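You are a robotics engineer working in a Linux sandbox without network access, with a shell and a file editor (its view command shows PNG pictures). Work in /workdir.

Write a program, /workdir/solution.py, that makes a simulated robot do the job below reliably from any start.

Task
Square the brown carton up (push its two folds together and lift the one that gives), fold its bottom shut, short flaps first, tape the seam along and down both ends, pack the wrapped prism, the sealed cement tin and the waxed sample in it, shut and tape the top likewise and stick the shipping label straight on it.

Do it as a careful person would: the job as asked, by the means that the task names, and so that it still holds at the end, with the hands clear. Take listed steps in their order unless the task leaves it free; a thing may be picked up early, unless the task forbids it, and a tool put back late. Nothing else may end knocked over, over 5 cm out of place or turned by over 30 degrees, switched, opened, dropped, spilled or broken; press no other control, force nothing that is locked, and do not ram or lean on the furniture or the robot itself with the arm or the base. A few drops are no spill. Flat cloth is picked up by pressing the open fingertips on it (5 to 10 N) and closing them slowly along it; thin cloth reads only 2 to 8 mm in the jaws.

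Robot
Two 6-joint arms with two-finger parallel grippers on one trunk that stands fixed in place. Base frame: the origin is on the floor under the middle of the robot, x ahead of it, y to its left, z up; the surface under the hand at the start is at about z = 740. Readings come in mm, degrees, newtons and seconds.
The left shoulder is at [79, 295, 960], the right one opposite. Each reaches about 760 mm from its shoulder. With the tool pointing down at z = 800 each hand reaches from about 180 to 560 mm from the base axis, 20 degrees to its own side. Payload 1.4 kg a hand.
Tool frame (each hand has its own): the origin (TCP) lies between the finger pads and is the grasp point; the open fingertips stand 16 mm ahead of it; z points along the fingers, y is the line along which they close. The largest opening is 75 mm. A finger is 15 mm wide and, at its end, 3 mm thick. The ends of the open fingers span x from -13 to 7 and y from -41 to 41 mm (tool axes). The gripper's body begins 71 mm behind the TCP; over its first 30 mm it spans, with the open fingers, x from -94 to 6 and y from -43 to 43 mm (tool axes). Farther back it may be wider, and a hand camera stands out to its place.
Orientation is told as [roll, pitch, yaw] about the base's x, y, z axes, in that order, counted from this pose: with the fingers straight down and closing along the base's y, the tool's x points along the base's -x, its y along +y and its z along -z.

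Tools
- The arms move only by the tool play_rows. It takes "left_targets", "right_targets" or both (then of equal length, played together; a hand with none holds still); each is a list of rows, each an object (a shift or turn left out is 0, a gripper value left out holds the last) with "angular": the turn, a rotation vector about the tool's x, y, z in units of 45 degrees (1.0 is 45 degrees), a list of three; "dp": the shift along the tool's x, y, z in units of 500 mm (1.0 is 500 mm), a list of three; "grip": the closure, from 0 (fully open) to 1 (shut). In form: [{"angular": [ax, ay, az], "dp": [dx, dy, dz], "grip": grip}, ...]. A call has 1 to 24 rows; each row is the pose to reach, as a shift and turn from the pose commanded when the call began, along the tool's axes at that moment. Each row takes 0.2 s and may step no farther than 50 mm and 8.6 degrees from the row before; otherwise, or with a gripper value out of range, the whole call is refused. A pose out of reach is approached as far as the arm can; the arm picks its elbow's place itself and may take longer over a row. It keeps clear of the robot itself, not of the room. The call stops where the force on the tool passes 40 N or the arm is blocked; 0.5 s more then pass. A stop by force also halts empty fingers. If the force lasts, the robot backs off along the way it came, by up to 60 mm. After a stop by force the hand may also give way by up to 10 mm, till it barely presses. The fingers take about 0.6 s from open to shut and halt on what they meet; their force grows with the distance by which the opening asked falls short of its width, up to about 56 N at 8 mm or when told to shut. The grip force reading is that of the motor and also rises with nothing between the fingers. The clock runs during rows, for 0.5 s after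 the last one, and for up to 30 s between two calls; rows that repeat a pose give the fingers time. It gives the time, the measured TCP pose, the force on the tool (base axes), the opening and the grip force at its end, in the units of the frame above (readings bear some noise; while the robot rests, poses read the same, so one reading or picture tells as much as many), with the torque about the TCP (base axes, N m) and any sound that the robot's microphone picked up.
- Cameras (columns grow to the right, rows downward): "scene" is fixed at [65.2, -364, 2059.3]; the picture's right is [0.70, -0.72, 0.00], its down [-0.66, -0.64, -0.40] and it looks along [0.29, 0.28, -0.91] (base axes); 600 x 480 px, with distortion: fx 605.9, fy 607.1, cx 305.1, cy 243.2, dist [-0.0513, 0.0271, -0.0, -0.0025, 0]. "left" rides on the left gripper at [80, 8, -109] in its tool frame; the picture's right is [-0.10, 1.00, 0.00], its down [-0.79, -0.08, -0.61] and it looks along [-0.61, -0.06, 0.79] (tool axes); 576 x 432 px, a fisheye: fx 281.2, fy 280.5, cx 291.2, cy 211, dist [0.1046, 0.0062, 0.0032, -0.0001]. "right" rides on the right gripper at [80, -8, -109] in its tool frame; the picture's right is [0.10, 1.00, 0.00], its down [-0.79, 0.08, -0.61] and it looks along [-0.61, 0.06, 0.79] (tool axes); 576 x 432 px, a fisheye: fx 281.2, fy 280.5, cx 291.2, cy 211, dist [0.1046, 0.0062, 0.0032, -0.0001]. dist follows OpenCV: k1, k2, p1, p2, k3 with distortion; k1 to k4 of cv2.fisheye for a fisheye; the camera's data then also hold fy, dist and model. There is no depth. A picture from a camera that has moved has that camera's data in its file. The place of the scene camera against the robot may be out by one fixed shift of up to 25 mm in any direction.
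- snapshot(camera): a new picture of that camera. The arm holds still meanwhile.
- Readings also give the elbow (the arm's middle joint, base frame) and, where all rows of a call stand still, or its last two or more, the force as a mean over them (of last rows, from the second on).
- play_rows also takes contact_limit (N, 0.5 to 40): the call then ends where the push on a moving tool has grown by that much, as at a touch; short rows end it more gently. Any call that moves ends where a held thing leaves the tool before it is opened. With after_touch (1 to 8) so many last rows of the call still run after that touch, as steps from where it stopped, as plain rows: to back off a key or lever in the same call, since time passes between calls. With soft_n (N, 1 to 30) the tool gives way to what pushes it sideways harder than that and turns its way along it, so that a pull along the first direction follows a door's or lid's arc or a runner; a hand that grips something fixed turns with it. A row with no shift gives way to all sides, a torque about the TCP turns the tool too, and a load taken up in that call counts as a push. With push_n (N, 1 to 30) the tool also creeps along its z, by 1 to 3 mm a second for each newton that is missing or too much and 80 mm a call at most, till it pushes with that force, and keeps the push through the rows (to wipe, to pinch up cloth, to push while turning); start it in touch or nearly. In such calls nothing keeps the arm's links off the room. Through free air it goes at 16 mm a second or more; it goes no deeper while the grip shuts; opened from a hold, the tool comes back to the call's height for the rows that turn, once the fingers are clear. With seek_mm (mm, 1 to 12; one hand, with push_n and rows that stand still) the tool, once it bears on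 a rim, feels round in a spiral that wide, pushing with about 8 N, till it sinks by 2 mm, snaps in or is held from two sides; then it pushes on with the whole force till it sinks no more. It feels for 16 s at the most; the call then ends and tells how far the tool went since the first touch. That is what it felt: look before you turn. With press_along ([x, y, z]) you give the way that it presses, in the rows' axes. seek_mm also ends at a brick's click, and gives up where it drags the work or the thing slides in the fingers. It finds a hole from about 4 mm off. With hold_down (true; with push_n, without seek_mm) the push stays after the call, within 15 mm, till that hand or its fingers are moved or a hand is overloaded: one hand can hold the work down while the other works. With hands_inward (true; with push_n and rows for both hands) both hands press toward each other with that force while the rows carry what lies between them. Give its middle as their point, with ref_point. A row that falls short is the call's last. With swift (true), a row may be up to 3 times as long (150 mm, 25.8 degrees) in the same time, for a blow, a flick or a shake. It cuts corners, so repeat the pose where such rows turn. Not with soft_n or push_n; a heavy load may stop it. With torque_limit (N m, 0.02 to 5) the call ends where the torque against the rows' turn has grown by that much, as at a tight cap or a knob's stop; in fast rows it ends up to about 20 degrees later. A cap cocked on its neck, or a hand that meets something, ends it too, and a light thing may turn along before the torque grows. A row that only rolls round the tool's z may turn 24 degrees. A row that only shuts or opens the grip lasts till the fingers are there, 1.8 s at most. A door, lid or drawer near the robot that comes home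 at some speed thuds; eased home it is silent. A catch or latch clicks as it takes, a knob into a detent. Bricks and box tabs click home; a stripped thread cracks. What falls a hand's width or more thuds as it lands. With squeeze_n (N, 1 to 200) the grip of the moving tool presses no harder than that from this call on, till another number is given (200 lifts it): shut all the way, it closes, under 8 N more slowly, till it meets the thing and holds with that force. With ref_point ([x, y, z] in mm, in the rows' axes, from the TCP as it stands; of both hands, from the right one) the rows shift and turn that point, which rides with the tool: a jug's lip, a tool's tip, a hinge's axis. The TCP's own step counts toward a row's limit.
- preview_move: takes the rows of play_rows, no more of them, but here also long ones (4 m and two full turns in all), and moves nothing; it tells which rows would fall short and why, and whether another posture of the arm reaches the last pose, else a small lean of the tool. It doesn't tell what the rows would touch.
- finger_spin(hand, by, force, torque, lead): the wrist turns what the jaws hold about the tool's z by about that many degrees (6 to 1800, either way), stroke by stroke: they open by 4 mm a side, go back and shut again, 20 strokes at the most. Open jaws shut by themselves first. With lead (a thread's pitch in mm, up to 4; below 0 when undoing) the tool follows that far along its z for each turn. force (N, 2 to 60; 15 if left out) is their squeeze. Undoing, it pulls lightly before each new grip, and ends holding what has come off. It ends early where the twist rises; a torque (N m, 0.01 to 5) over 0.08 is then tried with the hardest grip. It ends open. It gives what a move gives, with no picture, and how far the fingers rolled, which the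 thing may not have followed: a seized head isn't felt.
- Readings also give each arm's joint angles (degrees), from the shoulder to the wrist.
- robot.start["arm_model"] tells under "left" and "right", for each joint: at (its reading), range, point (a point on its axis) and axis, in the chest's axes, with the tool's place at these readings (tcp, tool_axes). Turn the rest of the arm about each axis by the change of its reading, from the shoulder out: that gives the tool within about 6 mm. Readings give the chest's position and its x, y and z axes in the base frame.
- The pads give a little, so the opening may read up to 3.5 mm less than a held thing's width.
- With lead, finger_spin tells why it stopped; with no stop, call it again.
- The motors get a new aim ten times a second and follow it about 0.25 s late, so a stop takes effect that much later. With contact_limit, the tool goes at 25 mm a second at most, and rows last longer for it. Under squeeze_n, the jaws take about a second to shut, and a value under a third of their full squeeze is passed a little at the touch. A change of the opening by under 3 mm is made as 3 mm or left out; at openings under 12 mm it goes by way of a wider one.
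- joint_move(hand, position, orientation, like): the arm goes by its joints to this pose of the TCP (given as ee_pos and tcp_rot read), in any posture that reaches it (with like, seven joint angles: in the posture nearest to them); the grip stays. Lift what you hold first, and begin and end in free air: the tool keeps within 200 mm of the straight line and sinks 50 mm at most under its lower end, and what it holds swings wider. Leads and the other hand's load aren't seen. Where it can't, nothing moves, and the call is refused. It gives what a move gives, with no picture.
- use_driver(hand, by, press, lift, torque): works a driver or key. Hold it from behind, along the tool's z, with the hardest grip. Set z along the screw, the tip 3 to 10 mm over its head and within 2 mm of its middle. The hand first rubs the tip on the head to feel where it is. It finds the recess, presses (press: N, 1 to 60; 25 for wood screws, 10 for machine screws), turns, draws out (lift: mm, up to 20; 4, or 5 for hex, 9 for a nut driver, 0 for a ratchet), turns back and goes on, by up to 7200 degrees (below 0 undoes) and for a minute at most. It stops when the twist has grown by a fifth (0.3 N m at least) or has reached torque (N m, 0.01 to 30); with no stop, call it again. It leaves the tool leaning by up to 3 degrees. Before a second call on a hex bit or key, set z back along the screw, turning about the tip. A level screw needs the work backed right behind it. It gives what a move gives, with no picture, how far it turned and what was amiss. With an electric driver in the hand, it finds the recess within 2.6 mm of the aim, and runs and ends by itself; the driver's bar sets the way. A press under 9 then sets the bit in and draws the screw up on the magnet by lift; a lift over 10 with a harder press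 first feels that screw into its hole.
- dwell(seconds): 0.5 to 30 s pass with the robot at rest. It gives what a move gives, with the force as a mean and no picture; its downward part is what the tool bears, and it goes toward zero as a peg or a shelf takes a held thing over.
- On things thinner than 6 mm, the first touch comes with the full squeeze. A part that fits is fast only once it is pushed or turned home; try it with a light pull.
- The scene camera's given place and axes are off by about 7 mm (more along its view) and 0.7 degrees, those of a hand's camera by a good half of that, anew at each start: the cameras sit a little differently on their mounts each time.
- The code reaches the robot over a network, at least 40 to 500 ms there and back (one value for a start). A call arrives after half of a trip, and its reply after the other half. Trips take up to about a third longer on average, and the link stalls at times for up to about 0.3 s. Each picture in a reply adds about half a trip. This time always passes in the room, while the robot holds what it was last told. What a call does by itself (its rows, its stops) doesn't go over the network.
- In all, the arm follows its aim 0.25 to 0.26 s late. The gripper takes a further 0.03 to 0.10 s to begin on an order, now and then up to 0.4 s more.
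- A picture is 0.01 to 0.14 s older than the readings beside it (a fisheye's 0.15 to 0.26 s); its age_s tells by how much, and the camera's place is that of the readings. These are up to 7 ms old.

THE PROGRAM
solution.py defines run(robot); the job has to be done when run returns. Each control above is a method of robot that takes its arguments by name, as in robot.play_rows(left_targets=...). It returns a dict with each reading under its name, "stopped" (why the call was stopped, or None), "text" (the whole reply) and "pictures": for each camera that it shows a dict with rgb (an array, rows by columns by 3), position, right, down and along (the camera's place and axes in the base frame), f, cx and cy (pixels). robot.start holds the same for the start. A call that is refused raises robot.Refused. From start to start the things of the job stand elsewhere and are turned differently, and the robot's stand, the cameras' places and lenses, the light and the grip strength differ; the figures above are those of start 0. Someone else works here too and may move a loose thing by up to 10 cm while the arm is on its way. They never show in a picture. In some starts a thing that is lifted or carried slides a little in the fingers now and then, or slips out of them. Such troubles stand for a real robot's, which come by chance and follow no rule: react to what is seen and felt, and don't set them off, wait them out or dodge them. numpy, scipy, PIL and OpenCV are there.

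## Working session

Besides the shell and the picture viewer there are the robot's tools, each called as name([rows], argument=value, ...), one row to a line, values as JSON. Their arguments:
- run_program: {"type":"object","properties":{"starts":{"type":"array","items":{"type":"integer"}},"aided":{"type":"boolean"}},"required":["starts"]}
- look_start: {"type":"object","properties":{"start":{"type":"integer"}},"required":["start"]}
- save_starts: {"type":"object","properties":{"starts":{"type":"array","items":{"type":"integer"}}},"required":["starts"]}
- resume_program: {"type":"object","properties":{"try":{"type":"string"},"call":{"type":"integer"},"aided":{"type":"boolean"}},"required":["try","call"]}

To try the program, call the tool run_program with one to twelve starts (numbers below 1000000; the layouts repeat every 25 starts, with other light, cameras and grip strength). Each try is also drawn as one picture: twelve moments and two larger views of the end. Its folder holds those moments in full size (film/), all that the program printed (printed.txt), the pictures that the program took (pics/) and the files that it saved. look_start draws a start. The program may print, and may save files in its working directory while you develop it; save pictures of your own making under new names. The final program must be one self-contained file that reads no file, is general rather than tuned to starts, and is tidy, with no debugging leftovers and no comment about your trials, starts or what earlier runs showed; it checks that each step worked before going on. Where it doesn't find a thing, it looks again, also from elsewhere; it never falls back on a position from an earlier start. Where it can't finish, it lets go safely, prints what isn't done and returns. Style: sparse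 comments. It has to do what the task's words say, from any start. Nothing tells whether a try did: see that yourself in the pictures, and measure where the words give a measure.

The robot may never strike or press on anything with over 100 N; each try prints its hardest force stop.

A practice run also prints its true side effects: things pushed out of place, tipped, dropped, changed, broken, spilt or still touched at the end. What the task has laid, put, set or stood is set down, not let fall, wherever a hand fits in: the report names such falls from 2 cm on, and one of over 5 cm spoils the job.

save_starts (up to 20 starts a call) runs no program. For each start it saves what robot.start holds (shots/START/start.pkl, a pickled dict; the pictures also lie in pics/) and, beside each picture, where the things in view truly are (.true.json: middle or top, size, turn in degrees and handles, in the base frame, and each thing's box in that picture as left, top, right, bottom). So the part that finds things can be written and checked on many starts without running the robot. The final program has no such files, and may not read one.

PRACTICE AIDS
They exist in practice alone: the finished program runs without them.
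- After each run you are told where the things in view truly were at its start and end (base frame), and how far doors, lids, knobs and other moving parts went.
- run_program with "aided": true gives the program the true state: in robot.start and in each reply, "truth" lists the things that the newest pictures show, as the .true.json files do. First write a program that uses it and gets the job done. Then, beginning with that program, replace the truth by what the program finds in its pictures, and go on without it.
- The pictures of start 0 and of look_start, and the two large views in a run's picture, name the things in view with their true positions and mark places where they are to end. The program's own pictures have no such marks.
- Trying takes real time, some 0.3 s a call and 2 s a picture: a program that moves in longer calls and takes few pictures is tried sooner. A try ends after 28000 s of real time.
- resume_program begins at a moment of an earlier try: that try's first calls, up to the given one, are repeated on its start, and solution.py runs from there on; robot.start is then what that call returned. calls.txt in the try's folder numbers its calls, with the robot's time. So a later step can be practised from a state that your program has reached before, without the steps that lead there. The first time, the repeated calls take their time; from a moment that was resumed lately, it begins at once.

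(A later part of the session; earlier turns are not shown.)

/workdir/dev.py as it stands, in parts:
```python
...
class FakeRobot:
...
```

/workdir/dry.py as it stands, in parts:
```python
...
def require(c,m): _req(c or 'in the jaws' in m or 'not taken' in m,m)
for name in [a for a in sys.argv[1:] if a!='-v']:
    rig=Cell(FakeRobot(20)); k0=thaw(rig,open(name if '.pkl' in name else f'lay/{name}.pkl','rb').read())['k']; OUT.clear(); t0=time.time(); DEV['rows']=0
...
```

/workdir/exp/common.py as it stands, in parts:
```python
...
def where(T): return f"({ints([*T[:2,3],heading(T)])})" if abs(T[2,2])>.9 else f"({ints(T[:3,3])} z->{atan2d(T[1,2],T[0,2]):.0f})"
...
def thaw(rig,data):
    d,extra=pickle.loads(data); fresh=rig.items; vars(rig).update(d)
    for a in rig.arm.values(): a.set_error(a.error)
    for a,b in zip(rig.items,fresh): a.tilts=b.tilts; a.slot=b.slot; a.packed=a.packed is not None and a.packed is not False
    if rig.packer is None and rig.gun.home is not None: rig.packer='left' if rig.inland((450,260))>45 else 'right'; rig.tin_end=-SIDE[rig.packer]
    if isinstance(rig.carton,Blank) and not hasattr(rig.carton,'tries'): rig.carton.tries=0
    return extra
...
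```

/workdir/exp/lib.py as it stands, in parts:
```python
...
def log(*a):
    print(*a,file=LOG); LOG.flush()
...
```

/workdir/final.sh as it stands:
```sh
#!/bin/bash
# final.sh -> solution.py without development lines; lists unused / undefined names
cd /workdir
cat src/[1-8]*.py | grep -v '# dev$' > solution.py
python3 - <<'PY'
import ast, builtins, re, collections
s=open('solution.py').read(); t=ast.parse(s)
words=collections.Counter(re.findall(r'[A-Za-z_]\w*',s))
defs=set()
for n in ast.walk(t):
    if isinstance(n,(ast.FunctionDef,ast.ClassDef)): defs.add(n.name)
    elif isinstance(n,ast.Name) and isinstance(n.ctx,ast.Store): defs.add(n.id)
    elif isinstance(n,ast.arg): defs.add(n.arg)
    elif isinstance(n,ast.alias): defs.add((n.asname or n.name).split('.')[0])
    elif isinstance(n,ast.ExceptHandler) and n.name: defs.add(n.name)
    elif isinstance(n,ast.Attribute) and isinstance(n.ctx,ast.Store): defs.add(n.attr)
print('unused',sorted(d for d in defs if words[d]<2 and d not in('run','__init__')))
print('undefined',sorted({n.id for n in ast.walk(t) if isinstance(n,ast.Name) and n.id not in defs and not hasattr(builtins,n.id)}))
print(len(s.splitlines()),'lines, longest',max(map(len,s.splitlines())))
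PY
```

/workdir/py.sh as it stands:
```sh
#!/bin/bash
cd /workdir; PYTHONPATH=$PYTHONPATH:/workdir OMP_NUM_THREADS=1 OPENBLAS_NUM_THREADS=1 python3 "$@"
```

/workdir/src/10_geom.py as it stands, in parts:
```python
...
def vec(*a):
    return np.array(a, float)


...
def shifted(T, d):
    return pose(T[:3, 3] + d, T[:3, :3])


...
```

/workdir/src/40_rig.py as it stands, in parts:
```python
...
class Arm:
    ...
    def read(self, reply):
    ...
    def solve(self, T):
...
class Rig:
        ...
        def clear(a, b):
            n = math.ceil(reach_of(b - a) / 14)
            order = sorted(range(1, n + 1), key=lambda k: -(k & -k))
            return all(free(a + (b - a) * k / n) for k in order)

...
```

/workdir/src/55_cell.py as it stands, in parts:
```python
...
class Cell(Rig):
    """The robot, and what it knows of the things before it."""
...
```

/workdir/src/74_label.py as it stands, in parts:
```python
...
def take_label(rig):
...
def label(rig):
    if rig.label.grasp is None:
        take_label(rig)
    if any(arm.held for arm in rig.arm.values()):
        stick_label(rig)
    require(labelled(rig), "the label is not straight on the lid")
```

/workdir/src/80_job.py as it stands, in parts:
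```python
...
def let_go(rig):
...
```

```bash
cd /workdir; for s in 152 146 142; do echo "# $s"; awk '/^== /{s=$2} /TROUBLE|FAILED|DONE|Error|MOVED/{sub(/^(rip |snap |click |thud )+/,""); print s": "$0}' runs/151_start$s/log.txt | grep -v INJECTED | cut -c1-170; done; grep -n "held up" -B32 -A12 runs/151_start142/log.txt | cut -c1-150
```

```text
# 152
15: DONE #873 t1724
# 146
2: TROUBLE 46 stopped in row 8 (left hand): the held thing left the tool; the commanded pose is now the measured one ['square', 'position', 'make_room', 'shift_item', 'go
2: TROUBLE 128 the right hand has slipped off the fold ['square', 'push_folds']
12: TROUBLE 780 stopped in row 9 (right hand): the held thing left the tool; the commanded pose is now the measured one ['tape', 'go']
15: DONE #937 t1834
# 142
2: TROUBLE 109 the right hand has slipped off the fold ['square', 'push_folds']
5: TROUBLE 442 the tape gun has been held up ['tape', 'run_seam', 'go']
9: TROUBLE 759 the waxed sample is not in the jaws ['<lambda>', 'pack', 'take']
14: TROUBLE 1141 stopped in row 8 (right hand): the held thing left the tool; the commanded pose is now the measured one ['return_gun', 'move_gun', 'go']
15: DONE #1181 t2450
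87-TROUBLE 365 INJECTED ['tape', 'take', 'g']
88-    saw 372 tape gun 0.00 False err ?
89-position taping_cost (474 -166 -31) here 57
90-    own 378 tape gun 0.81 (482 -517 58) err 0 -1 0 0
91-   took tape gun 21.9
92-TROUBLE 386 INJECTED ['tape', 'pin_flaps', 'g']
93-    saw 398 tape gun 0.92 (476 -516 55) err -1 11 0 -5
94-position taping_cost (474 -166 -31) here 24
95-    own 401 tape gun 0.82 (487 -520 60) err 0 -1 0 0
96-   took tape gun 21.9
97-   follow -1 -1 1 [ 0.2  0.1 -0.1]
98-   follow -2 -1 -2 [ 0.4  0.2 -0. ]
99-   follow -7 0 -10 [1.1 0.3 0.5]
100-   follow -8 5 -19 [1.1 0.1 2. ]
101-   follow -8 4 -18 [ 1.  -0.   3.5]
102-   follow -4 3 -12 [ 0.8 -0.1  3.9]
103-   follow 0 1 -6 [ 0.2 -0.   4. ]
104-   follow 0 -1 -8 [-0.6  0.2  4. ]
105-   pin -1 -8 #420 th 89 off 0 -2 0 rot 0 0 0 90 90 90 90/0 - 1 -
106-   hold [1.5 0.6 0.  0.3] 0.86
107-   gun -126 -56 92 6 0 at -122 2 -59 F -10 -1 -3
108-rip    gun -126 -36 92 6 1 at -106 3 -43 F -5 -1 -6
109-rip    gun -98 19 90 0 0 at -92 2 16 F -5 -1 -2
110-rip, rip    gun -42 12 83 0 -7 at -40 4 8 F -3 0 4
111-   on #429 th 89 off -21 -3 0 rot 0 0 0 90 90 90 90/0 1 1 -
112-   hold [ 0.5  0.4  0.1 -0.3] 0.86
113-rip, rip, rip, rip    gun 90 12 42 0 -7 at 95 -3 10 F -1 -1 3
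114-   gun 90 12 42 0 -7 at 95 -2 10 F -1 -2 3
115-   hold [-0.1 -0.2 -0.   0.2] 0.86
116-   held #440 th 89 off -21 -3 0 rot 0 0 0 90 90 90 90/- 1 1 -
117-rip    gun 126 -12 36 0 -1 at 125 -12 13 F 0 0 1
118-   gun 120 -14 36 -4 -1 at 103 0 13 F 1 0 0
119:TROUBLE 442 the tape gun has been held up ['tape', 'run_seam', 'go']
120-snap     saw 458 tape gun 0.00 False err ?
121-position taping_cost (457 -158 -31) here 28
122-    own 465 tape gun 0.78 (480 -518 55) err -1 0 0 0
123-   took tape gun 21.9
124-   follow -1 0 -2 [0.  0.1 0.1]
125-   follow -2 1 -6 [-0.1  0.1  0.7]
126-   follow -3 0 -8 [-0.2  0.3  1.5]
127-   follow -4 -1 -9 [-0.3  0.5  2.3]
128-   follow -5 0 -11 [-0.4  0.7  3.3]
129-   follow -5 1 -11 [-0.4  0.7  3.9]
130-   follow -4 0 -6 [-0.1  0.8  3.9]
131-   follow -6 0 -9 [0.3 0.7 3.9]
```

```bash
cd /workdir && python3 - <<'EOF'
import glob,re
out=[]
for f in sorted(glob.glob('runs/1[345][0-9]_*/log.txt')):
    if int(f[5:8])<133: continue
    L=open(f).read()
    for m in re.finditer(r'gun -126 -56 92 6 0 at (-?\d+).*\n.*gun -126 -36 92 6 1 at (-?\d+).*\n.*\n.*\n\s+on #\d+ th \d+ off (-?\d+) (-?\d+) (-?\d+) rot (-?\d+) (-?\d+) (-?\d+)',L):
        out.append(f"{f[5:8]}/{f.split('start')[1].split('/')[0]}:{int(m[1])+126},{int(m[2])+126}>{-int(m[3])},r{m[8]}")
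print(' '.join(out))
EOF
sed -n 132,160p runs/151_start142/log.txt | cut -c1-140
```

```text
133/39:10,1>1,r0 134/47:3,1>-1,r0 134/47:4,1>-2,r0 134/54:6,1>2,r1 134/54:7,1>2,r-1 134/60:5,1>2,r0 134/60:7,1>3,r0 134/81:5,2>0,r1 134/81:7,2>2,r0 136/105:4,3>0,r0 136/106:5,2>0,r1 136/106:7,2>3,r0 136/107:7,1>0,r0 136/107:8,1>0,r0 136/108:3,1>1,r0 136/108:5,1>0,r0 137/105:7,2>2,r0 138/113:4,2>2,r0 138/113:4,2>-1,r-1 138/115:7,2>3,r0 138/115:6,1>3,r0 138/117:4,1>1,r0 138/117:2,1>2,r0 138/118:6,2>2,r0 138/118:5,1>3,r0 138/119:6,1>0,r0 138/119:5,2>-1,r0 141/116:6,2>1,r0 141/116:7,2>3,r0 141/120:4,2>2,r0 141/120:4,1>1,r-1 141/121:7,1>0,r0 141/121:6,1>-1,r0 141/122:8,1>1,r0 141/122:9,2>-1,r0 141/136:6,1>-1,r0 141/136:9,1>1,r0 151/142:4,20>21,r0 151/142:6,1>2,r0 151/142:3,1>0,r0 151/146:6,2>-1,r1 151/146:6,1>0,r0 151/152:6,2>1,r0 151/152:5,1>2,r-1
   pin -0 -9 #482 th 89 off -2 0 0 rot 0 0 0 90 90 90 90/0 1 1 -
   hold [1.8 0.7 0.1 0.3] 0.86
   gun -126 -56 92 6 0 at -120 2 -60 F -9 0 -4
rip, rip    gun -126 -36 92 6 1 at -125 1 -41 F -7 0 -6
rip    gun -98 19 90 0 0 at -91 2 16 F -5 -2 -3
rip, rip    gun -42 12 83 0 -7 at -43 3 8 F -3 0 3
   on #491 th 89 off -2 0 0 rot 0 0 0 90 90 90 90/0 1 1 -
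   hold [ 0.8  0.3  0.1 -0.2] 0.86
rip, rip, rip, rip    gun 90 12 42 0 -7 at 96 -4 12 F -1 -2 3
   gun 90 12 42 0 -7 at 95 -4 12 F -1 -2 4
   hold [-0.1 -0.   0.  -0.2] 0.86
   held #502 th 89 off -2 0 0 rot 0 0 0 90 90 90 90/0 1 - -
   gun 126 -12 36 0 -1 at 127 3 -16 F 0 1 -2
   gun 120 -14 36 -4 -1 at 120 4 -20 F 4 0 -2
rip    gun 121 -18 36 -8 -1 at 116 6 -18 F 6 1 -3
rip    gun 121 -30 36 -8 -1 at 116 5 -28 F 6 -1 -2
rip    gun 121 -41 36 -8 -1 at 116 5 -39 F 6 0 -2
   gun 121 -49 36 -8 -1 at 116 4 -46 F 6 0 -2
   gun 121 -57 36 -8 -1 at 116 5 -54 F 6 0 -2
snap    gun 121 -57 60 -4 -1 at 123 -5 -52 F 6 1 -4
   gun 150 -57 60 0 0 at 148 -1 -56 F -1 -2 -4
   cut 3 #512 th 90 off -1 0 0 rot 0 0 0 90 90 90 90/0 1 - -
   tape 33333333333333333333333333333333333343333
   end -1 [('-270 2 189', np.float64(-0.66))]
   tape 3333333333333333333333333333333333333333333
== 6 turning the carton over #530 t1179 cpu240 th 90 - - - -/- - - -
   tape 3333333333
position tipping_cost (456 -157 -31) here 11
TROUBLE 536 INJECTED ['tip_over', 'move', 'g']
```

```bash
cd /workdir && python3 - <<'EOF'
s=open('dry.py').read()
head=s[:s.index("for name in [a for a")]
open('exp/lab7.py','w').write(head+'''
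for d in ((100,0),(-100,0),(0,100),(70,-70),(-70,-70)):
    rig=Cell(FakeRobot(20)); thaw(rig,open('runs/151_start146/mark13.pkl','rb').read()); OUT.clear(); t0=time.time()
    for h,a in rig.arm.items(): a.q=a.aim=a.command=a.solve(rig.parks[h])[0]
    take_label(rig); rig.carton.T=shifted(rig.carton.T,vec(*d,0))
    for again in range(4):
        try:
            let_go(rig); label(rig); OUT.append('ok'); break
        except Trouble as e: OUT.append(f'[{e}]'); rig.setbacks+=1
    print(d,OUT,where(rig.carton.T),round(time.time()-t0),flush=True)
''')
EOF
timeout 570 ./py.sh exp/lab7.py
```

```text
(100, 0) ['D', 'ok'] (496 -215 -59) 3
(-100, 0) ['ok'] (419 -260 -59) 2
(0, 100) ['ok'] (519 -160 -59) 2
(70, -70) ['D', 'ok'] (489 -246 -59) 3
(-70, -70) ['ok'] (449 -330 -59) 2
```

```bash
cd /workdir && ./final.sh && cp solution.py final_candidate_8.py && grep -c "INJECT\|# dev" solution.py
```

```text
unused []
undefined []
2993 lines, longest 152
0
```

run_program(starts=[153,154,155,156,158])

```text
start 153: the program ran to its end; ended at 1246 s after 590 calls; force stops 0; side effects: none; picture: runs/152_start153/film.png
truly, at the start (base frame, mm): brown carton middle [462.0, -30.0, 742.0], turned -95.0 degrees; wrapped prism middle [276.0, 168.0, 760.0], turned 108.0 degrees; brown carton inside top [418.0, -26.0, 818.0], turned -95.0 degrees; sealed cement tin middle [375.0, 173.0, 760.0], turned 152.0 degrees; waxed sample middle [329.0, 332.0, 760.0], turned 135.0 degrees; shipping label middle [459.0, 256.0, 815.0], turned -72.0 degrees; brown carton left bottom flap middle [381.0, 13.0, 748.0], turned to 0.0 degrees (shut 90.0, open 0.0); brown carton front bottom flap middle [373.0, -22.0, 742.0], turned to 0.0 degrees (shut 90.0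, open 0.0); label feeder middle [484.0, 264.0, 777.0], turned -72.0 degrees; brown carton back bottom flap middle [359.0, -171.0, 751.0], turned to 0.0 degrees (shut 90.0, open 0.0); brown carton left wall middle [465.0, 5.0, 748.0], turned to 2.0 degrees (shut 90.0, open 0.0); brown carton back wall middle [448.0, -180.0, 751.0], turned to 178.0 degrees (shut 90.0, open 0.0); brown carton left top flap middle [550.0, -4.0, 748.0], turned to 0.0 degrees (shut 90.0, open 0.0); brown carton front top flap middle [550.0, -39.0, 742.0], turned to 0.0 degrees (shut 90.0, open 0.0); brown carton back top flap middle [536.0, -188.0, 751.0], turned to 0.0 degrees (shut 90.0, open 0.0)
truly, at the end (base frame, mm): brown carton middle [471.0, -208.0, 792.0], turned 108.0 degrees; shipping label middle [521.0, -185.0, 845.0], turned -160.0 degrees; label feeder middle [484.0, 264.0, 777.0], turned -72.0 degrees; brown carton front top flap middle [507.0, -196.0, 843.0], turned to 90.3 degrees (shut 90.0, open 0.0); red tape gun middle [539.0, -409.0, 769.0], turned 21.0 degrees; brown carton left top flap middle [566.0, -253.0, 839.0], turned to 90.0 degrees (shut 90.0, open 0.0); brown carton left wall middle [578.0, -289.0, 792.0], turned to 89.2 degrees (shut 90.0, open 0.0); brown carton back top flap middle [580.0, -170.0, 843.0], turned to 90.2 degrees (shut 90.0, open 0.0); brown carton right top flap middle [521.0, -113.0, 839.0], turned to 90.0 degrees (shut 90.0, open 0.0)
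truly, parts that move: brown carton left bottom flap turns from 90 (shut) to 0 (open) degrees: 0 at the start, -0.7 to 140.8 on the way, 89.7 at the end; brown carton front bottom flap turns from 90 (shut) to 0 (open) degrees: 0 at the start, -0.4 to 90.3 on the way, 90 at the end; brown carton back bottom flap turns from 90 (shut) to 0 (open) degrees: 0 at the start, -1.2 to 90.3 on the way, 90 at the end; brown carton left wall turns from 90 (shut) to 0 (open) degrees: 2 at the start, 2 to 135 on the way, 89.2 at the end; brown carton back wall turns from 90 (shut) to 0 (open) degrees: 178 at the start, 45 to 178 on the way, 90.8 at the end; brown carton left top flap turns from 90 (shut) to 0 (open) degrees: 0 at the start, 0 to 123.9 on the way, 90 at the end; brown carton front top flap turns from 90 (shut) to 0 (open) degrees: 0 at the start, -1.5 to 90.3 on the way, 90.3 at the end; brown carton back top flap turns from 90 (shut) to 0 (open) degrees: 0 at the start, -0.6 to 90.3 on the way, 90.2 at the end
setback: stopped in row 6 (left hand): the held thing left the tool; the commanded pose is now the measured one
done

start 154: the program ran to its end; ended at 1455 s after 620 calls; force stops 0; side effects: none; picture: runs/152_start154/film.png
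truly, at the start (base frame, mm): brown carton middle [500.0, -241.0, 742.0], turned -92.0 degrees; wrapped prism middle [468.0, 92.0, 760.0], turned 172.0 degrees; brown carton inside top [456.0, -239.0, 818.0], turned -92.0 degrees; sealed cement tin middle [591.0, 3.0, 760.0], turned 30.0 degrees; waxed sample middle [447.0, 215.0, 760.0], turned -6.0 degrees; shipping label middle [725.0, -6.0, 815.0], turned -66.0 degrees; brown carton left bottom flap middle [417.0, -203.0, 748.0], turned to 0.0 degrees (shut 90.0, open 0.0); brown carton front bottom flap middle [412.0, -238.0, 742.0], turned to 0.0 degrees (shut 90.0, open 0.0); brown carton back bottom flap middle [406.0, -388.0, 751.0], turned to 0.0 degrees (shut 90.0, open 0.0); brown carton left wall middle [502.0, -206.0, 748.0], turned to 2.0 degrees (shut 90.0, open 0.0); brown carton back wall middle [495.0, -391.0, 751.0], turned to 178.0 degrees (shut 90.0, open 0.0); brown carton left top flap middle [587.0, -209.0, 748.0], turned to 0.0 degrees (shut 90.0, open 0.0); brown carton front top flap middle [589.0, -244.0, 742.0], turned to 0.0 degrees (shut 90.0, open 0.0); brown carton back top flap middle [584.0, -394.0, 751.0], turned to 0.0 degrees (shut 90.0, open 0.0)
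truly, at the end (base frame, mm): brown carton middle [439.0, -304.0, 792.0], turned 125.0 degrees; shipping label middle [485.0, -271.0, 845.0], turned -145.0 degrees; brown carton front top flap middle [470.0, -283.0, 843.0], turned to 90.2 degrees (shut 90.0, open 0.0); brown carton left top flap middle [544.0, -321.0, 839.0], turned to 89.9 degrees (shut 90.0, open 0.0); brown carton right top flap middle [460.0, -200.0, 839.0], turned to 89.9 degrees (shut 90.0, open 0.0); brown carton back top flap middle [533.0, -238.0, 843.0], turned to 90.2 degrees (shut 90.0, open 0.0); brown carton left wall middle [566.0, -352.0, 792.0], turned to 89.9 degrees (shut 90.0, open 0.0); brown carton right wall middle [438.0, -169.0, 792.0], turned to 89.9 degrees (shut 90.0, open 0.0); brown carton back wall middle [565.0, -216.0, 792.0], turned to 90.1 degrees (shut 90.0, open 0.0); red tape gun middle [565.0, -636.0, 769.0], turned -3.0 degrees
truly, parts that move: brown carton left bottom flap turns from 90 (shut) to 0 (open) degrees: 0 at the start, -0.2 to 136.4 on the way, 89.7 at the end; brown carton front bottom flap turns from 90 (shut) to 0 (open) degrees: 0 at the start, 0 to 90.3 on the way, 90 at the end; brown carton back bottom flap turns from 90 (shut) to 0 (open) degrees: 0 at the start, -3.5 to 90.3 on the way, 90 at the end; brown carton left wall turns from 90 (shut) to 0 (open) degrees: 2 at the start, 2 to 135 on the way, 89.9 at the end; brown carton back wall turns from 90 (shut) to 0 (open) degrees: 178 at the start, 45 to 178 on the way, 90.1 at the end; brown carton left top flap turns from 90 (shut) to 0 (open) degrees: 0 at the start, -3.2 to 130.7 on the way, 89.9 at the end; brown carton front top flap turns from 90 (shut) to 0 (open) degrees: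 0 at the start, -1.7 to 90.2 on the way, 90.2 at the end; brown carton back top flap turns from 90 (shut) to 0 (open) degrees: 0 at the start, -0.7 to 90.3 on the way, 90.2 at the end
setback: the right hand has slipped off the fold
done

start 155: the program ran to its end; ended at 1005 s after 490 calls; force stops 0; side effects: none; picture: runs/152_start155/film.png
truly, at the start (base frame, mm): wrapped prism middle [420.0, -4.0, 760.0], turned 77.0 degrees; brown carton inside top [446.0, -301.0, 818.0], turned -88.0 degrees; sealed cement tin middle [653.0, 60.0, 760.0], turned 56.0 degrees; waxed sample middle [522.0, -10.0, 760.0], turned 73.0 degrees; shipping label middle [639.0, -114.0, 815.0], turned -91.0 degrees; brown carton left bottom flap middle [405.0, -267.0, 748.0], turned to 0.0 degrees (shut 90.0, open 0.0); brown carton front bottom flap middle [402.0, -303.0, 742.0], turned to 0.0 degrees (shut 90.0, open 0.0); brown carton left wall middle [489.0, -264.0, 748.0], turned to 2.0 degrees (shut 90.0, open 0.0); brown carton back bottom flap middle [408.0, -452.0, 751.0], turned to 0.0 degrees (shut 90.0, open 0.0); brown carton left top flap middle [574.0, -261.0, 748.0], turned to 0.0 degrees (shut 90.0, open 0.0); brown carton back wall middle [497.0, -449.0, 751.0], turned to 178.0 degrees (shut 90.0, open 0.0); brown carton front top flap middle [580.0, -296.0, 742.0], turned to 0.0 degrees (shut 90.0, open 0.0); brown carton back top flap middle [585.0, -445.0, 751.0], turned to 0.0 degrees (shut 90.0, open 0.0)
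truly, at the end (base frame, mm): brown carton middle [383.0, -240.0, 866.0], turned -30.0 degrees; wrapped prism middle [437.0, 194.0, 760.0], turned 82.0 degrees; brown carton inside top [421.0, -174.0, 911.0], turned -30.0 degrees; sealed cement tin middle [653.0, 60.0, 760.0], turned 56.0 degrees; waxed sample middle [526.0, 223.0, 760.0], turned 61.0 degrees; shipping label middle [639.0, -114.0, 815.0], turned -91.0 degrees; brown carton front bottom flap middle [398.0, -214.0, 940.0], turned to 53.1 degrees (shut 90.0, open 0.0); brown carton front top flap middle [383.0, -240.0, 778.0], turned to 1.5 degrees (shut 90.0, open 0.0); brown carton right bottom flap middle [486.0, -212.0, 915.0], turned to 87.8 degrees (shut 90.0, open 0.0); brown carton left bottom flap middle [359.0, -138.0, 915.0], turned to 87.8 degrees (shut 90.0, open 0.0); red tape gun middle [380.0, -639.0, 767.0], turned 37.0 degrees; brown carton right wall middle [519.0, -231.0, 866.0], turned to 89.1 degrees (shut 90.0, open 0.0); brown carton left wall middle [326.0, -118.0, 866.0], turned to 89.1 degrees (shut 90.0, open 0.0); brown carton back bottom flap middle [447.0, -135.0, 940.0], turned to 53.2 degrees (shut 90.0, open 0.0); brown carton left top flap middle [326.0, -118.0, 782.0], turned to 0.2 degrees (shut 90.0, open 0.0); brown carton back wall middle [462.0, -109.0, 866.0], turned to 90.9 degrees (shut 90.0, open 0.0)
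truly, parts that move: brown carton left bottom flap turns from 90 (shut) to 0 (open) degrees: 0 at the start, -1.5 to 135.6 on the way, 87.8 at the end; brown carton front bottom flap turns from 90 (shut) to 0 (open) degrees: 0 at the start, -0.3 to 90.3 on the way, 53.1 at the end; brown carton left wall turns from 90 (shut) to 0 (open) degrees: 2 at the start, 2 to 135 on the way, 89.1 at the end; brown carton back bottom flap turns from 90 (shut) to 0 (open) degrees: 0 at the start, -2.4 to 90.3 on the way, 53.2 at the end; brown carton left top flap turns from 90 (shut) to 0 (open) degrees: 0 at the start, 0 to 1.1 on the way, 0.2 at the end; brown carton back wall turns from 90 (shut) to 0 (open) degrees: 178 at the start, 45 to 178 on the way, 90.9 at the end; brown carton front top flap turns from 90 (shut) to 0 (open) degrees: 0 at the start, -0.9 to 2.4 on the way, 1.5 at the end; brown carton back top flap turns from 90 (shut) to 0 (open) degrees: 0 at the start, -1.3 to 1.1 on the way, -0.1 at the end
setback: stopped in row 8 (right hand): the held thing left the tool; the commanded pose is now the measured one
setback: the tape gun has slipped in the fingers
setback: the tape gun is not where it was
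setback: the tape gun has slipped in the fingers
setback: the tape gun has slipped in the fingers
setback: stopped in row 10 (right hand): the held thing left the tool; the commanded pose is now the measured one
setback: the tape gun is not where it was
setback: the tape gun is not where it was
setback: the tape gun is not where it was
not done: taping the bottom, turning the carton over, packing the prism, packing the tin, packing the sample, folding the short top flaps, folding the long top flaps, taping the top, sticking the label on, putting the tape gun back, taking the hands clear

start 156: the program ran to its end; ended at 1363 s after 568 calls; force stops 0; side effects: none; picture: runs/152_start156/film.png
truly, at the start (base frame, mm): brown carton middle [435.0, 46.0, 742.0], turned -89.0 degrees; wrapped prism middle [249.0, 324.0, 760.0], turned -54.0 degrees; brown carton inside top [391.0, 45.0, 818.0], turned -89.0 degrees; sealed cement tin middle [411.0, 239.0, 760.0], turned -78.0 degrees; waxed sample middle [366.0, 375.0, 760.0], turned -167.0 degrees; shipping label middle [483.0, 333.0, 815.0], turned -67.0 degrees; brown carton front bottom flap middle [346.0, 44.0, 742.0], turned to 0.0 degrees (shut 90.0, open 0.0); brown carton left bottom flap middle [350.0, 79.0, 748.0], turned to 0.0 degrees (shut 90.0, open 0.0); brown carton back bottom flap middle [349.0, -106.0, 751.0], turned to 0.0 degrees (shut 90.0, open 0.0); brown carton left wall middle [435.0, 81.0, 748.0], turned to 2.0 degrees (shut 90.0, open 0.0); brown carton back wall middle [438.0, -104.0, 751.0], turned to 178.0 degrees (shut 90.0, open 0.0); label feeder middle [507.0, 344.0, 777.0], turned -67.0 degrees; brown carton left top flap middle [520.0, 82.0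, 748.0], turned to 0.0 degrees (shut 90.0, open 0.0); brown carton front top flap middle [524.0, 47.0, 742.0], turned to 0.0 degrees (shut 90.0, open 0.0); brown carton back top flap middle [527.0, -103.0, 751.0], turned to 0.0 degrees (shut 90.0, open 0.0)
truly, at the end (base frame, mm): brown carton middle [415.0, -126.0, 792.0], turned 114.0 degrees; shipping label middle [468.0, -101.0, 845.0], turned -156.0 degrees; label feeder middle [507.0, 344.0, 777.0], turned -67.0 degrees; brown carton left top flap middle [515.0, -162.0, 839.0], turned to 90.0 degrees (shut 90.0, open 0.0); brown carton front top flap middle [450.0, -110.0, 843.0], turned to 90.3 degrees (shut 90.0, open 0.0); brown carton left wall middle [531.0, -197.0, 792.0], turned to 89.8 degrees (shut 90.0, open 0.0); red tape gun middle [573.0, -339.0, 769.0], turned 44.0 degrees; brown carton back top flap middle [521.0, -79.0, 843.0], turned to 90.2 degrees (shut 90.0, open 0.0)
truly, parts that move: brown carton front bottom flap turns from 90 (shut) to 0 (open) degrees: 0 at the start, -0.7 to 90.3 on the way, 90 at the end; brown carton left bottom flap turns from 90 (shut) to 0 (open) degrees: 0 at the start, -0.1 to 138.8 on the way, 89.7 at the end; brown carton back bottom flap turns from 90 (shut) to 0 (open) degrees: 0 at the start, -3.3 to 90.3 on the way, 90 at the end; brown carton left wall turns from 90 (shut) to 0 (open) degrees: 2 at the start, 2 to 135 on the way, 89.8 at the end; brown carton back wall turns from 90 (shut) to 0 (open) degrees: 178 at the start, 45 to 178 on the way, 90.2 at the end; brown carton left top flap turns from 90 (shut) to 0 (open) degrees: 0 at the start, -4.2 to 129.3 on the way, 90 at the end; brown carton front top flap turns from 90 (shut) to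 0 (open) degrees: 0 at the start, -1.9 to 90.3 on the way, 90.3 at the end; brown carton back top flap turns from 90 (shut) to 0 (open) degrees: 0 at the start, -1.3 to 90.3 on the way, 90.2 at the end
setback: the right hand has slipped off the fold
done

start 158: the program ran to its end; ended at 1425 s after 648 calls; force stops 0; side effects: none; picture: runs/152_start158/film.png
truly, at the start (base frame, mm): wrapped prism middle [539.0, -24.0, 760.0], turned 177.0 degrees; brown carton inside top [529.0, -226.0, 818.0], turned -110.0 degrees; sealed cement tin middle [448.0, -105.0, 760.0], turned -118.0 degrees; waxed sample middle [560.0, 124.0, 760.0], turned -130.0 degrees; shipping label middle [740.0, -37.0, 815.0], turned -92.0 degrees; brown carton front bottom flap middle [487.0, -211.0, 742.0], turned to 0.0 degrees (shut 90.0, open 0.0); brown carton left bottom flap middle [503.0, -179.0, 748.0], turned to 0.0 degrees (shut 90.0, open 0.0); brown carton back bottom flap middle [437.0, -352.0, 751.0], turned to 0.0 degrees (shut 90.0, open 0.0); brown carton right bottom flap middle [429.0, -387.0, 744.0], turned to -0.0 degrees (shut 90.0, open 0.0); brown carton left wall middle [583.0, -208.0, 748.0], turned to 2.0 degrees (shut 90.0, open 0.0); brown carton back wall middle [521.0, -382.0, 751.0], turned to 178.0 degrees (shut 90.0, open 0.0); brown carton left top flap middle [663.0, -236.0, 748.0], turned to 0.0 degrees (shut 90.0, open 0.0); brown carton front top flap middle [655.0, -271.0, 742.0], turned to 0.0 degrees (shut 90.0, open 0.0); brown carton back top flap middle [604.0, -412.0, 751.0], turned to 0.0 degrees (shut 90.0, open 0.0)
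truly, at the end (base frame, mm): brown carton middle [454.0, -289.0, 792.0], turned 119.0 degrees; shipping label middle [498.0, -260.0, 845.0], turned -152.0 degrees; brown carton front top flap middle [488.0, -270.0, 843.0], turned to 90.3 degrees (shut 90.0, open 0.0); brown carton left top flap middle [556.0, -316.0, 839.0], turned to 90.0 degrees (shut 90.0, open 0.0); brown carton right top flap middle [486.0, -186.0, 839.0], turned to 90.0 degrees (shut 90.0, open 0.0); brown carton left wall middle [575.0, -349.0, 792.0], turned to 89.1 degrees (shut 90.0, open 0.0); brown carton back top flap middle [555.0, -231.0, 843.0], turned to 90.2 degrees (shut 90.0, open 0.0); red tape gun middle [495.0, -612.0, 769.0], turned 4.0 degrees; brown carton right wall middle [468.0, -153.0, 792.0], turned to 89.1 degrees (shut 90.0, open 0.0); brown carton back wall middle [588.0, -213.0, 792.0], turned to 90.9 degrees (shut 90.0, open 0.0)
truly, parts that move: brown carton front bottom flap turns from 90 (shut) to 0 (open) degrees: 0 at the start, -9.3 to 90.3 on the way, 90 at the end; brown carton left bottom flap turns from 90 (shut) to 0 (open) degrees: 0 at the start, 0 to 142.3 on the way, 89.7 at the end; brown carton back bottom flap turns from 90 (shut) to 0 (open) degrees: 0 at the start, -2.5 to 90.3 on the way, 90 at the end; brown carton right bottom flap turns from 90 (shut) to 0 (open) degrees: -0 at the start, -0.4 to 134.1 on the way, 89.7 at the end; brown carton left wall turns from 90 (shut) to 0 (open) degrees: 2 at the start, 2 to 135 on the way, 89.1 at the end; brown carton back wall turns from 90 (shut) to 0 (open) degrees: 178 at the start, 45 to 178 on the way, 90.9 at the end; brown carton left top flap turns from 90 (shut) to 0 (open) degrees: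 0 at the start, 0 to 123.1 on the way, 90 at the end; brown carton front top flap turns from 90 (shut) to 0 (open) degrees: 0 at the start, -1.3 to 90.3 on the way, 90.3 at the end
setback: the sealed cement tin is not where it was
done
```

```bash
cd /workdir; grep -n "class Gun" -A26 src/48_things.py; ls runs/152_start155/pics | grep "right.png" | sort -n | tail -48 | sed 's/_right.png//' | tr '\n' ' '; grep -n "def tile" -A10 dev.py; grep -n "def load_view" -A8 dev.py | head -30
```

```text
164:class Gun(Thing):
165-    """The tape gun. Its origin is in the handle, x points toward the roller, z up as it lies."""
166-
167-    name, hint, height, width, weight, middle = "tape gun", "red", 29, 22, 4.2, vec(115, 15, 0)
168-    looks = {"red": [block((-59, -11, -16), (72, 11, 16)), cylinder(128, 26, 38, 24, 25)]}
169-    boxes = (((-60, -12, -29), (75, 12, 17)), ((72, -30, -29), (184, 82, 29)), ((180, -48, -29), (248, 10, 29)))
170-    balls = np.array([(x, 0, 0, 19) for x in (-50, -20, 10, 40, 65)]
171-                     + [(128 + 30 * cosd(t), 26 + 30 * sind(t), 0, 33) for t in range(0, 360, 45)]
172-                     + [(x, y, z, 15) for x, y in ((236, -35), (215, -20), (190, -15)) for z in (-15, 15)], float)
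173-    crown, home = vec(128, 26, 25), None
174-
175-    def fills(self, opening):
176-        """Leaning jaws take the handle by its edges."""
177-        return 16 < opening < 38
178-
179-    @staticmethod
180-    def grasp(tilt):
181-        """The hold for taping, with the camera over the roll."""
182-        return pose((55, 0, -8), ry(-tilt) @ axes(-UP, x=(1, 0, 0)))
183-
184-    @staticmethod
185-    def grasps():
186-        ways = [(0, 18 - tilt / 2, tilt, -1) for tilt in (0, 15, 30, 40)] + [(8, 18 + 1.5 * tilt, tilt, -1) for tilt in (-15, -30)]
187-        ways += [(6, 35 + min(0, 2 * tilt), tilt, 1) for tilt in (-25, 0, 20)]
188-        return [(fee + abs(tilt) / 8 + abs(lean), pose((x, 0, -4), rx(lean) @ ry(-tilt) @ axes(-UP, x=(side, 0, 0))))
189-                for fee, x, tilt, side in ways for lean in (0, -13, 13, -26, 26)]
190-
034 036 039 043 048 073 076 090 096 113 131 136 160 177 208 221 224 245 264 267 275 279 311 313 318 327 331 350 368 370 374 382 385 404 422 424 428 451 469 472 487 489 493 501 503 507 515 518 17:def tile(ims,cols,out):
18-    h=max(i.shape[0] for i in ims); w=max(i.shape[1] for i in ims)
19-    M=np.zeros((h*((len(ims)+cols-1)//cols),w*cols,3),np.uint8)
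20-    for k,i in enumerate(ims): M[(k//cols)*h:(k//cols)*h+i.shape[0],(k%cols)*w:(k%cols)*w+i.shape[1]]=i
21-    Image.fromarray(M).save(out)
22-class FakeRobot:
23-    Refused=RuntimeError
24-    def __init__(s,n): s.start=pickle.load(open(f'/workdir/shots/{n}/start.pkl','rb'))
25-def load_views(run):
26-    out=[]
27-    if os.path.exists(f'/workdir/runs/{run}/views.z'):
10:def load_view(png):
11-    d=json.load(open(png[:-4]+'.json')); d['rgb']=np.array(Image.open(png).convert('RGB')); return View(d)
12-def start_truth(s):
13-    T={}
14-    for c in ['scene','left','right']:
15-        for t in json.load(open(f'/workdir/shots/{s}/pics/000_{c}.true.json'))['things']: T[t['name']]=t
16-    return T
17-def tile(ims,cols,out):
18-    h=max(i.shape[0] for i in ims); w=max(i.shape[1] for i in ims)
--
25:def load_views(run):
26-    out=[]
27-    if os.path.exists(f'/workdir/runs/{run}/views.z'):
28-        D=pickle.loads(zlib.decompress(open(f'/workdir/runs/{run}/views.z','rb').read())); F=sorted((f for f in glob.glob(f'/workdir/runs/{run}/pics/*.png')),key=lambda f:int(os.path.basename(f).split('_')[0]))[-len(D):]
29-        for d,f in zip(D,F):
30-            v=Lazy.__new__(Lazy); v.__dict__.update(d); v.file=f; v.clear=v.clear.astype(np.float32)/255; assert v.camera in f; out.append(v)
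31-        return out
32-    for d in pickle.load(open(f'/workdir/runs/{run}/views.pkl','rb')):
33-        v=View.__new__(View); v.__dict__.update(d); out.append(v)
```

```bash
cd /workdir && python3 -c "
from PIL import Image
im=Image.open('runs/152_start155/film.png'); im.crop((0,600,1280,1000)).save('v/a.png')"
```

```text
(no output)
```

View /workdir/v/a.png

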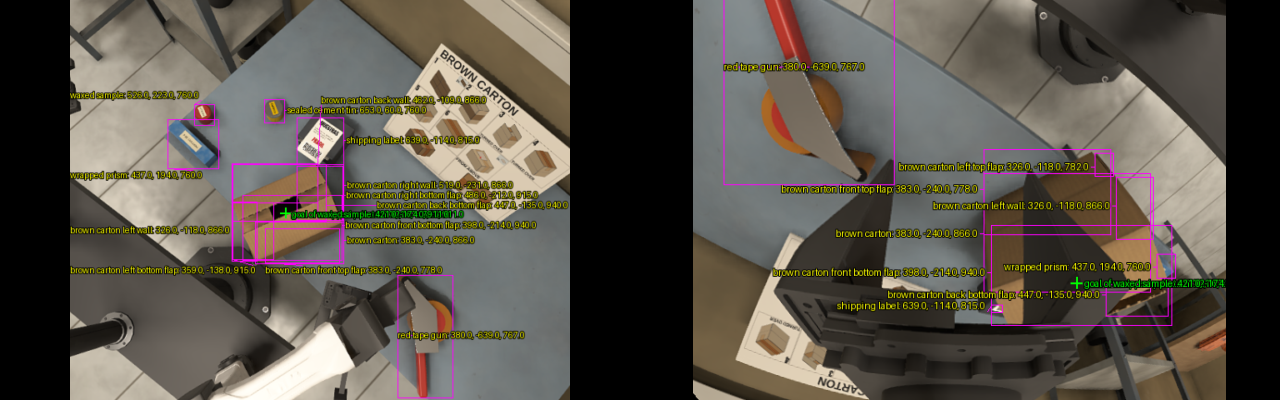

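```bash
cd /workdir && python3 -c "
from PIL import Image,ImageDraw
ns='264 267 275 279 311 313 318 327 331 350 374 385'.split()
M=Image.new('RGB',(288*4,216*3))
for k,n in enumerate(ns):
    im=Image.open(f'runs/152_start155/pics/{n}_right.png').convert('RGB').resize((288,216)); ImageDraw.Draw(im).text((2,2),n,fill='yellow'); M.paste(im,(k%4*288,k//4*216))
M.save('v/a.png')"
```

```text
(no output)
```

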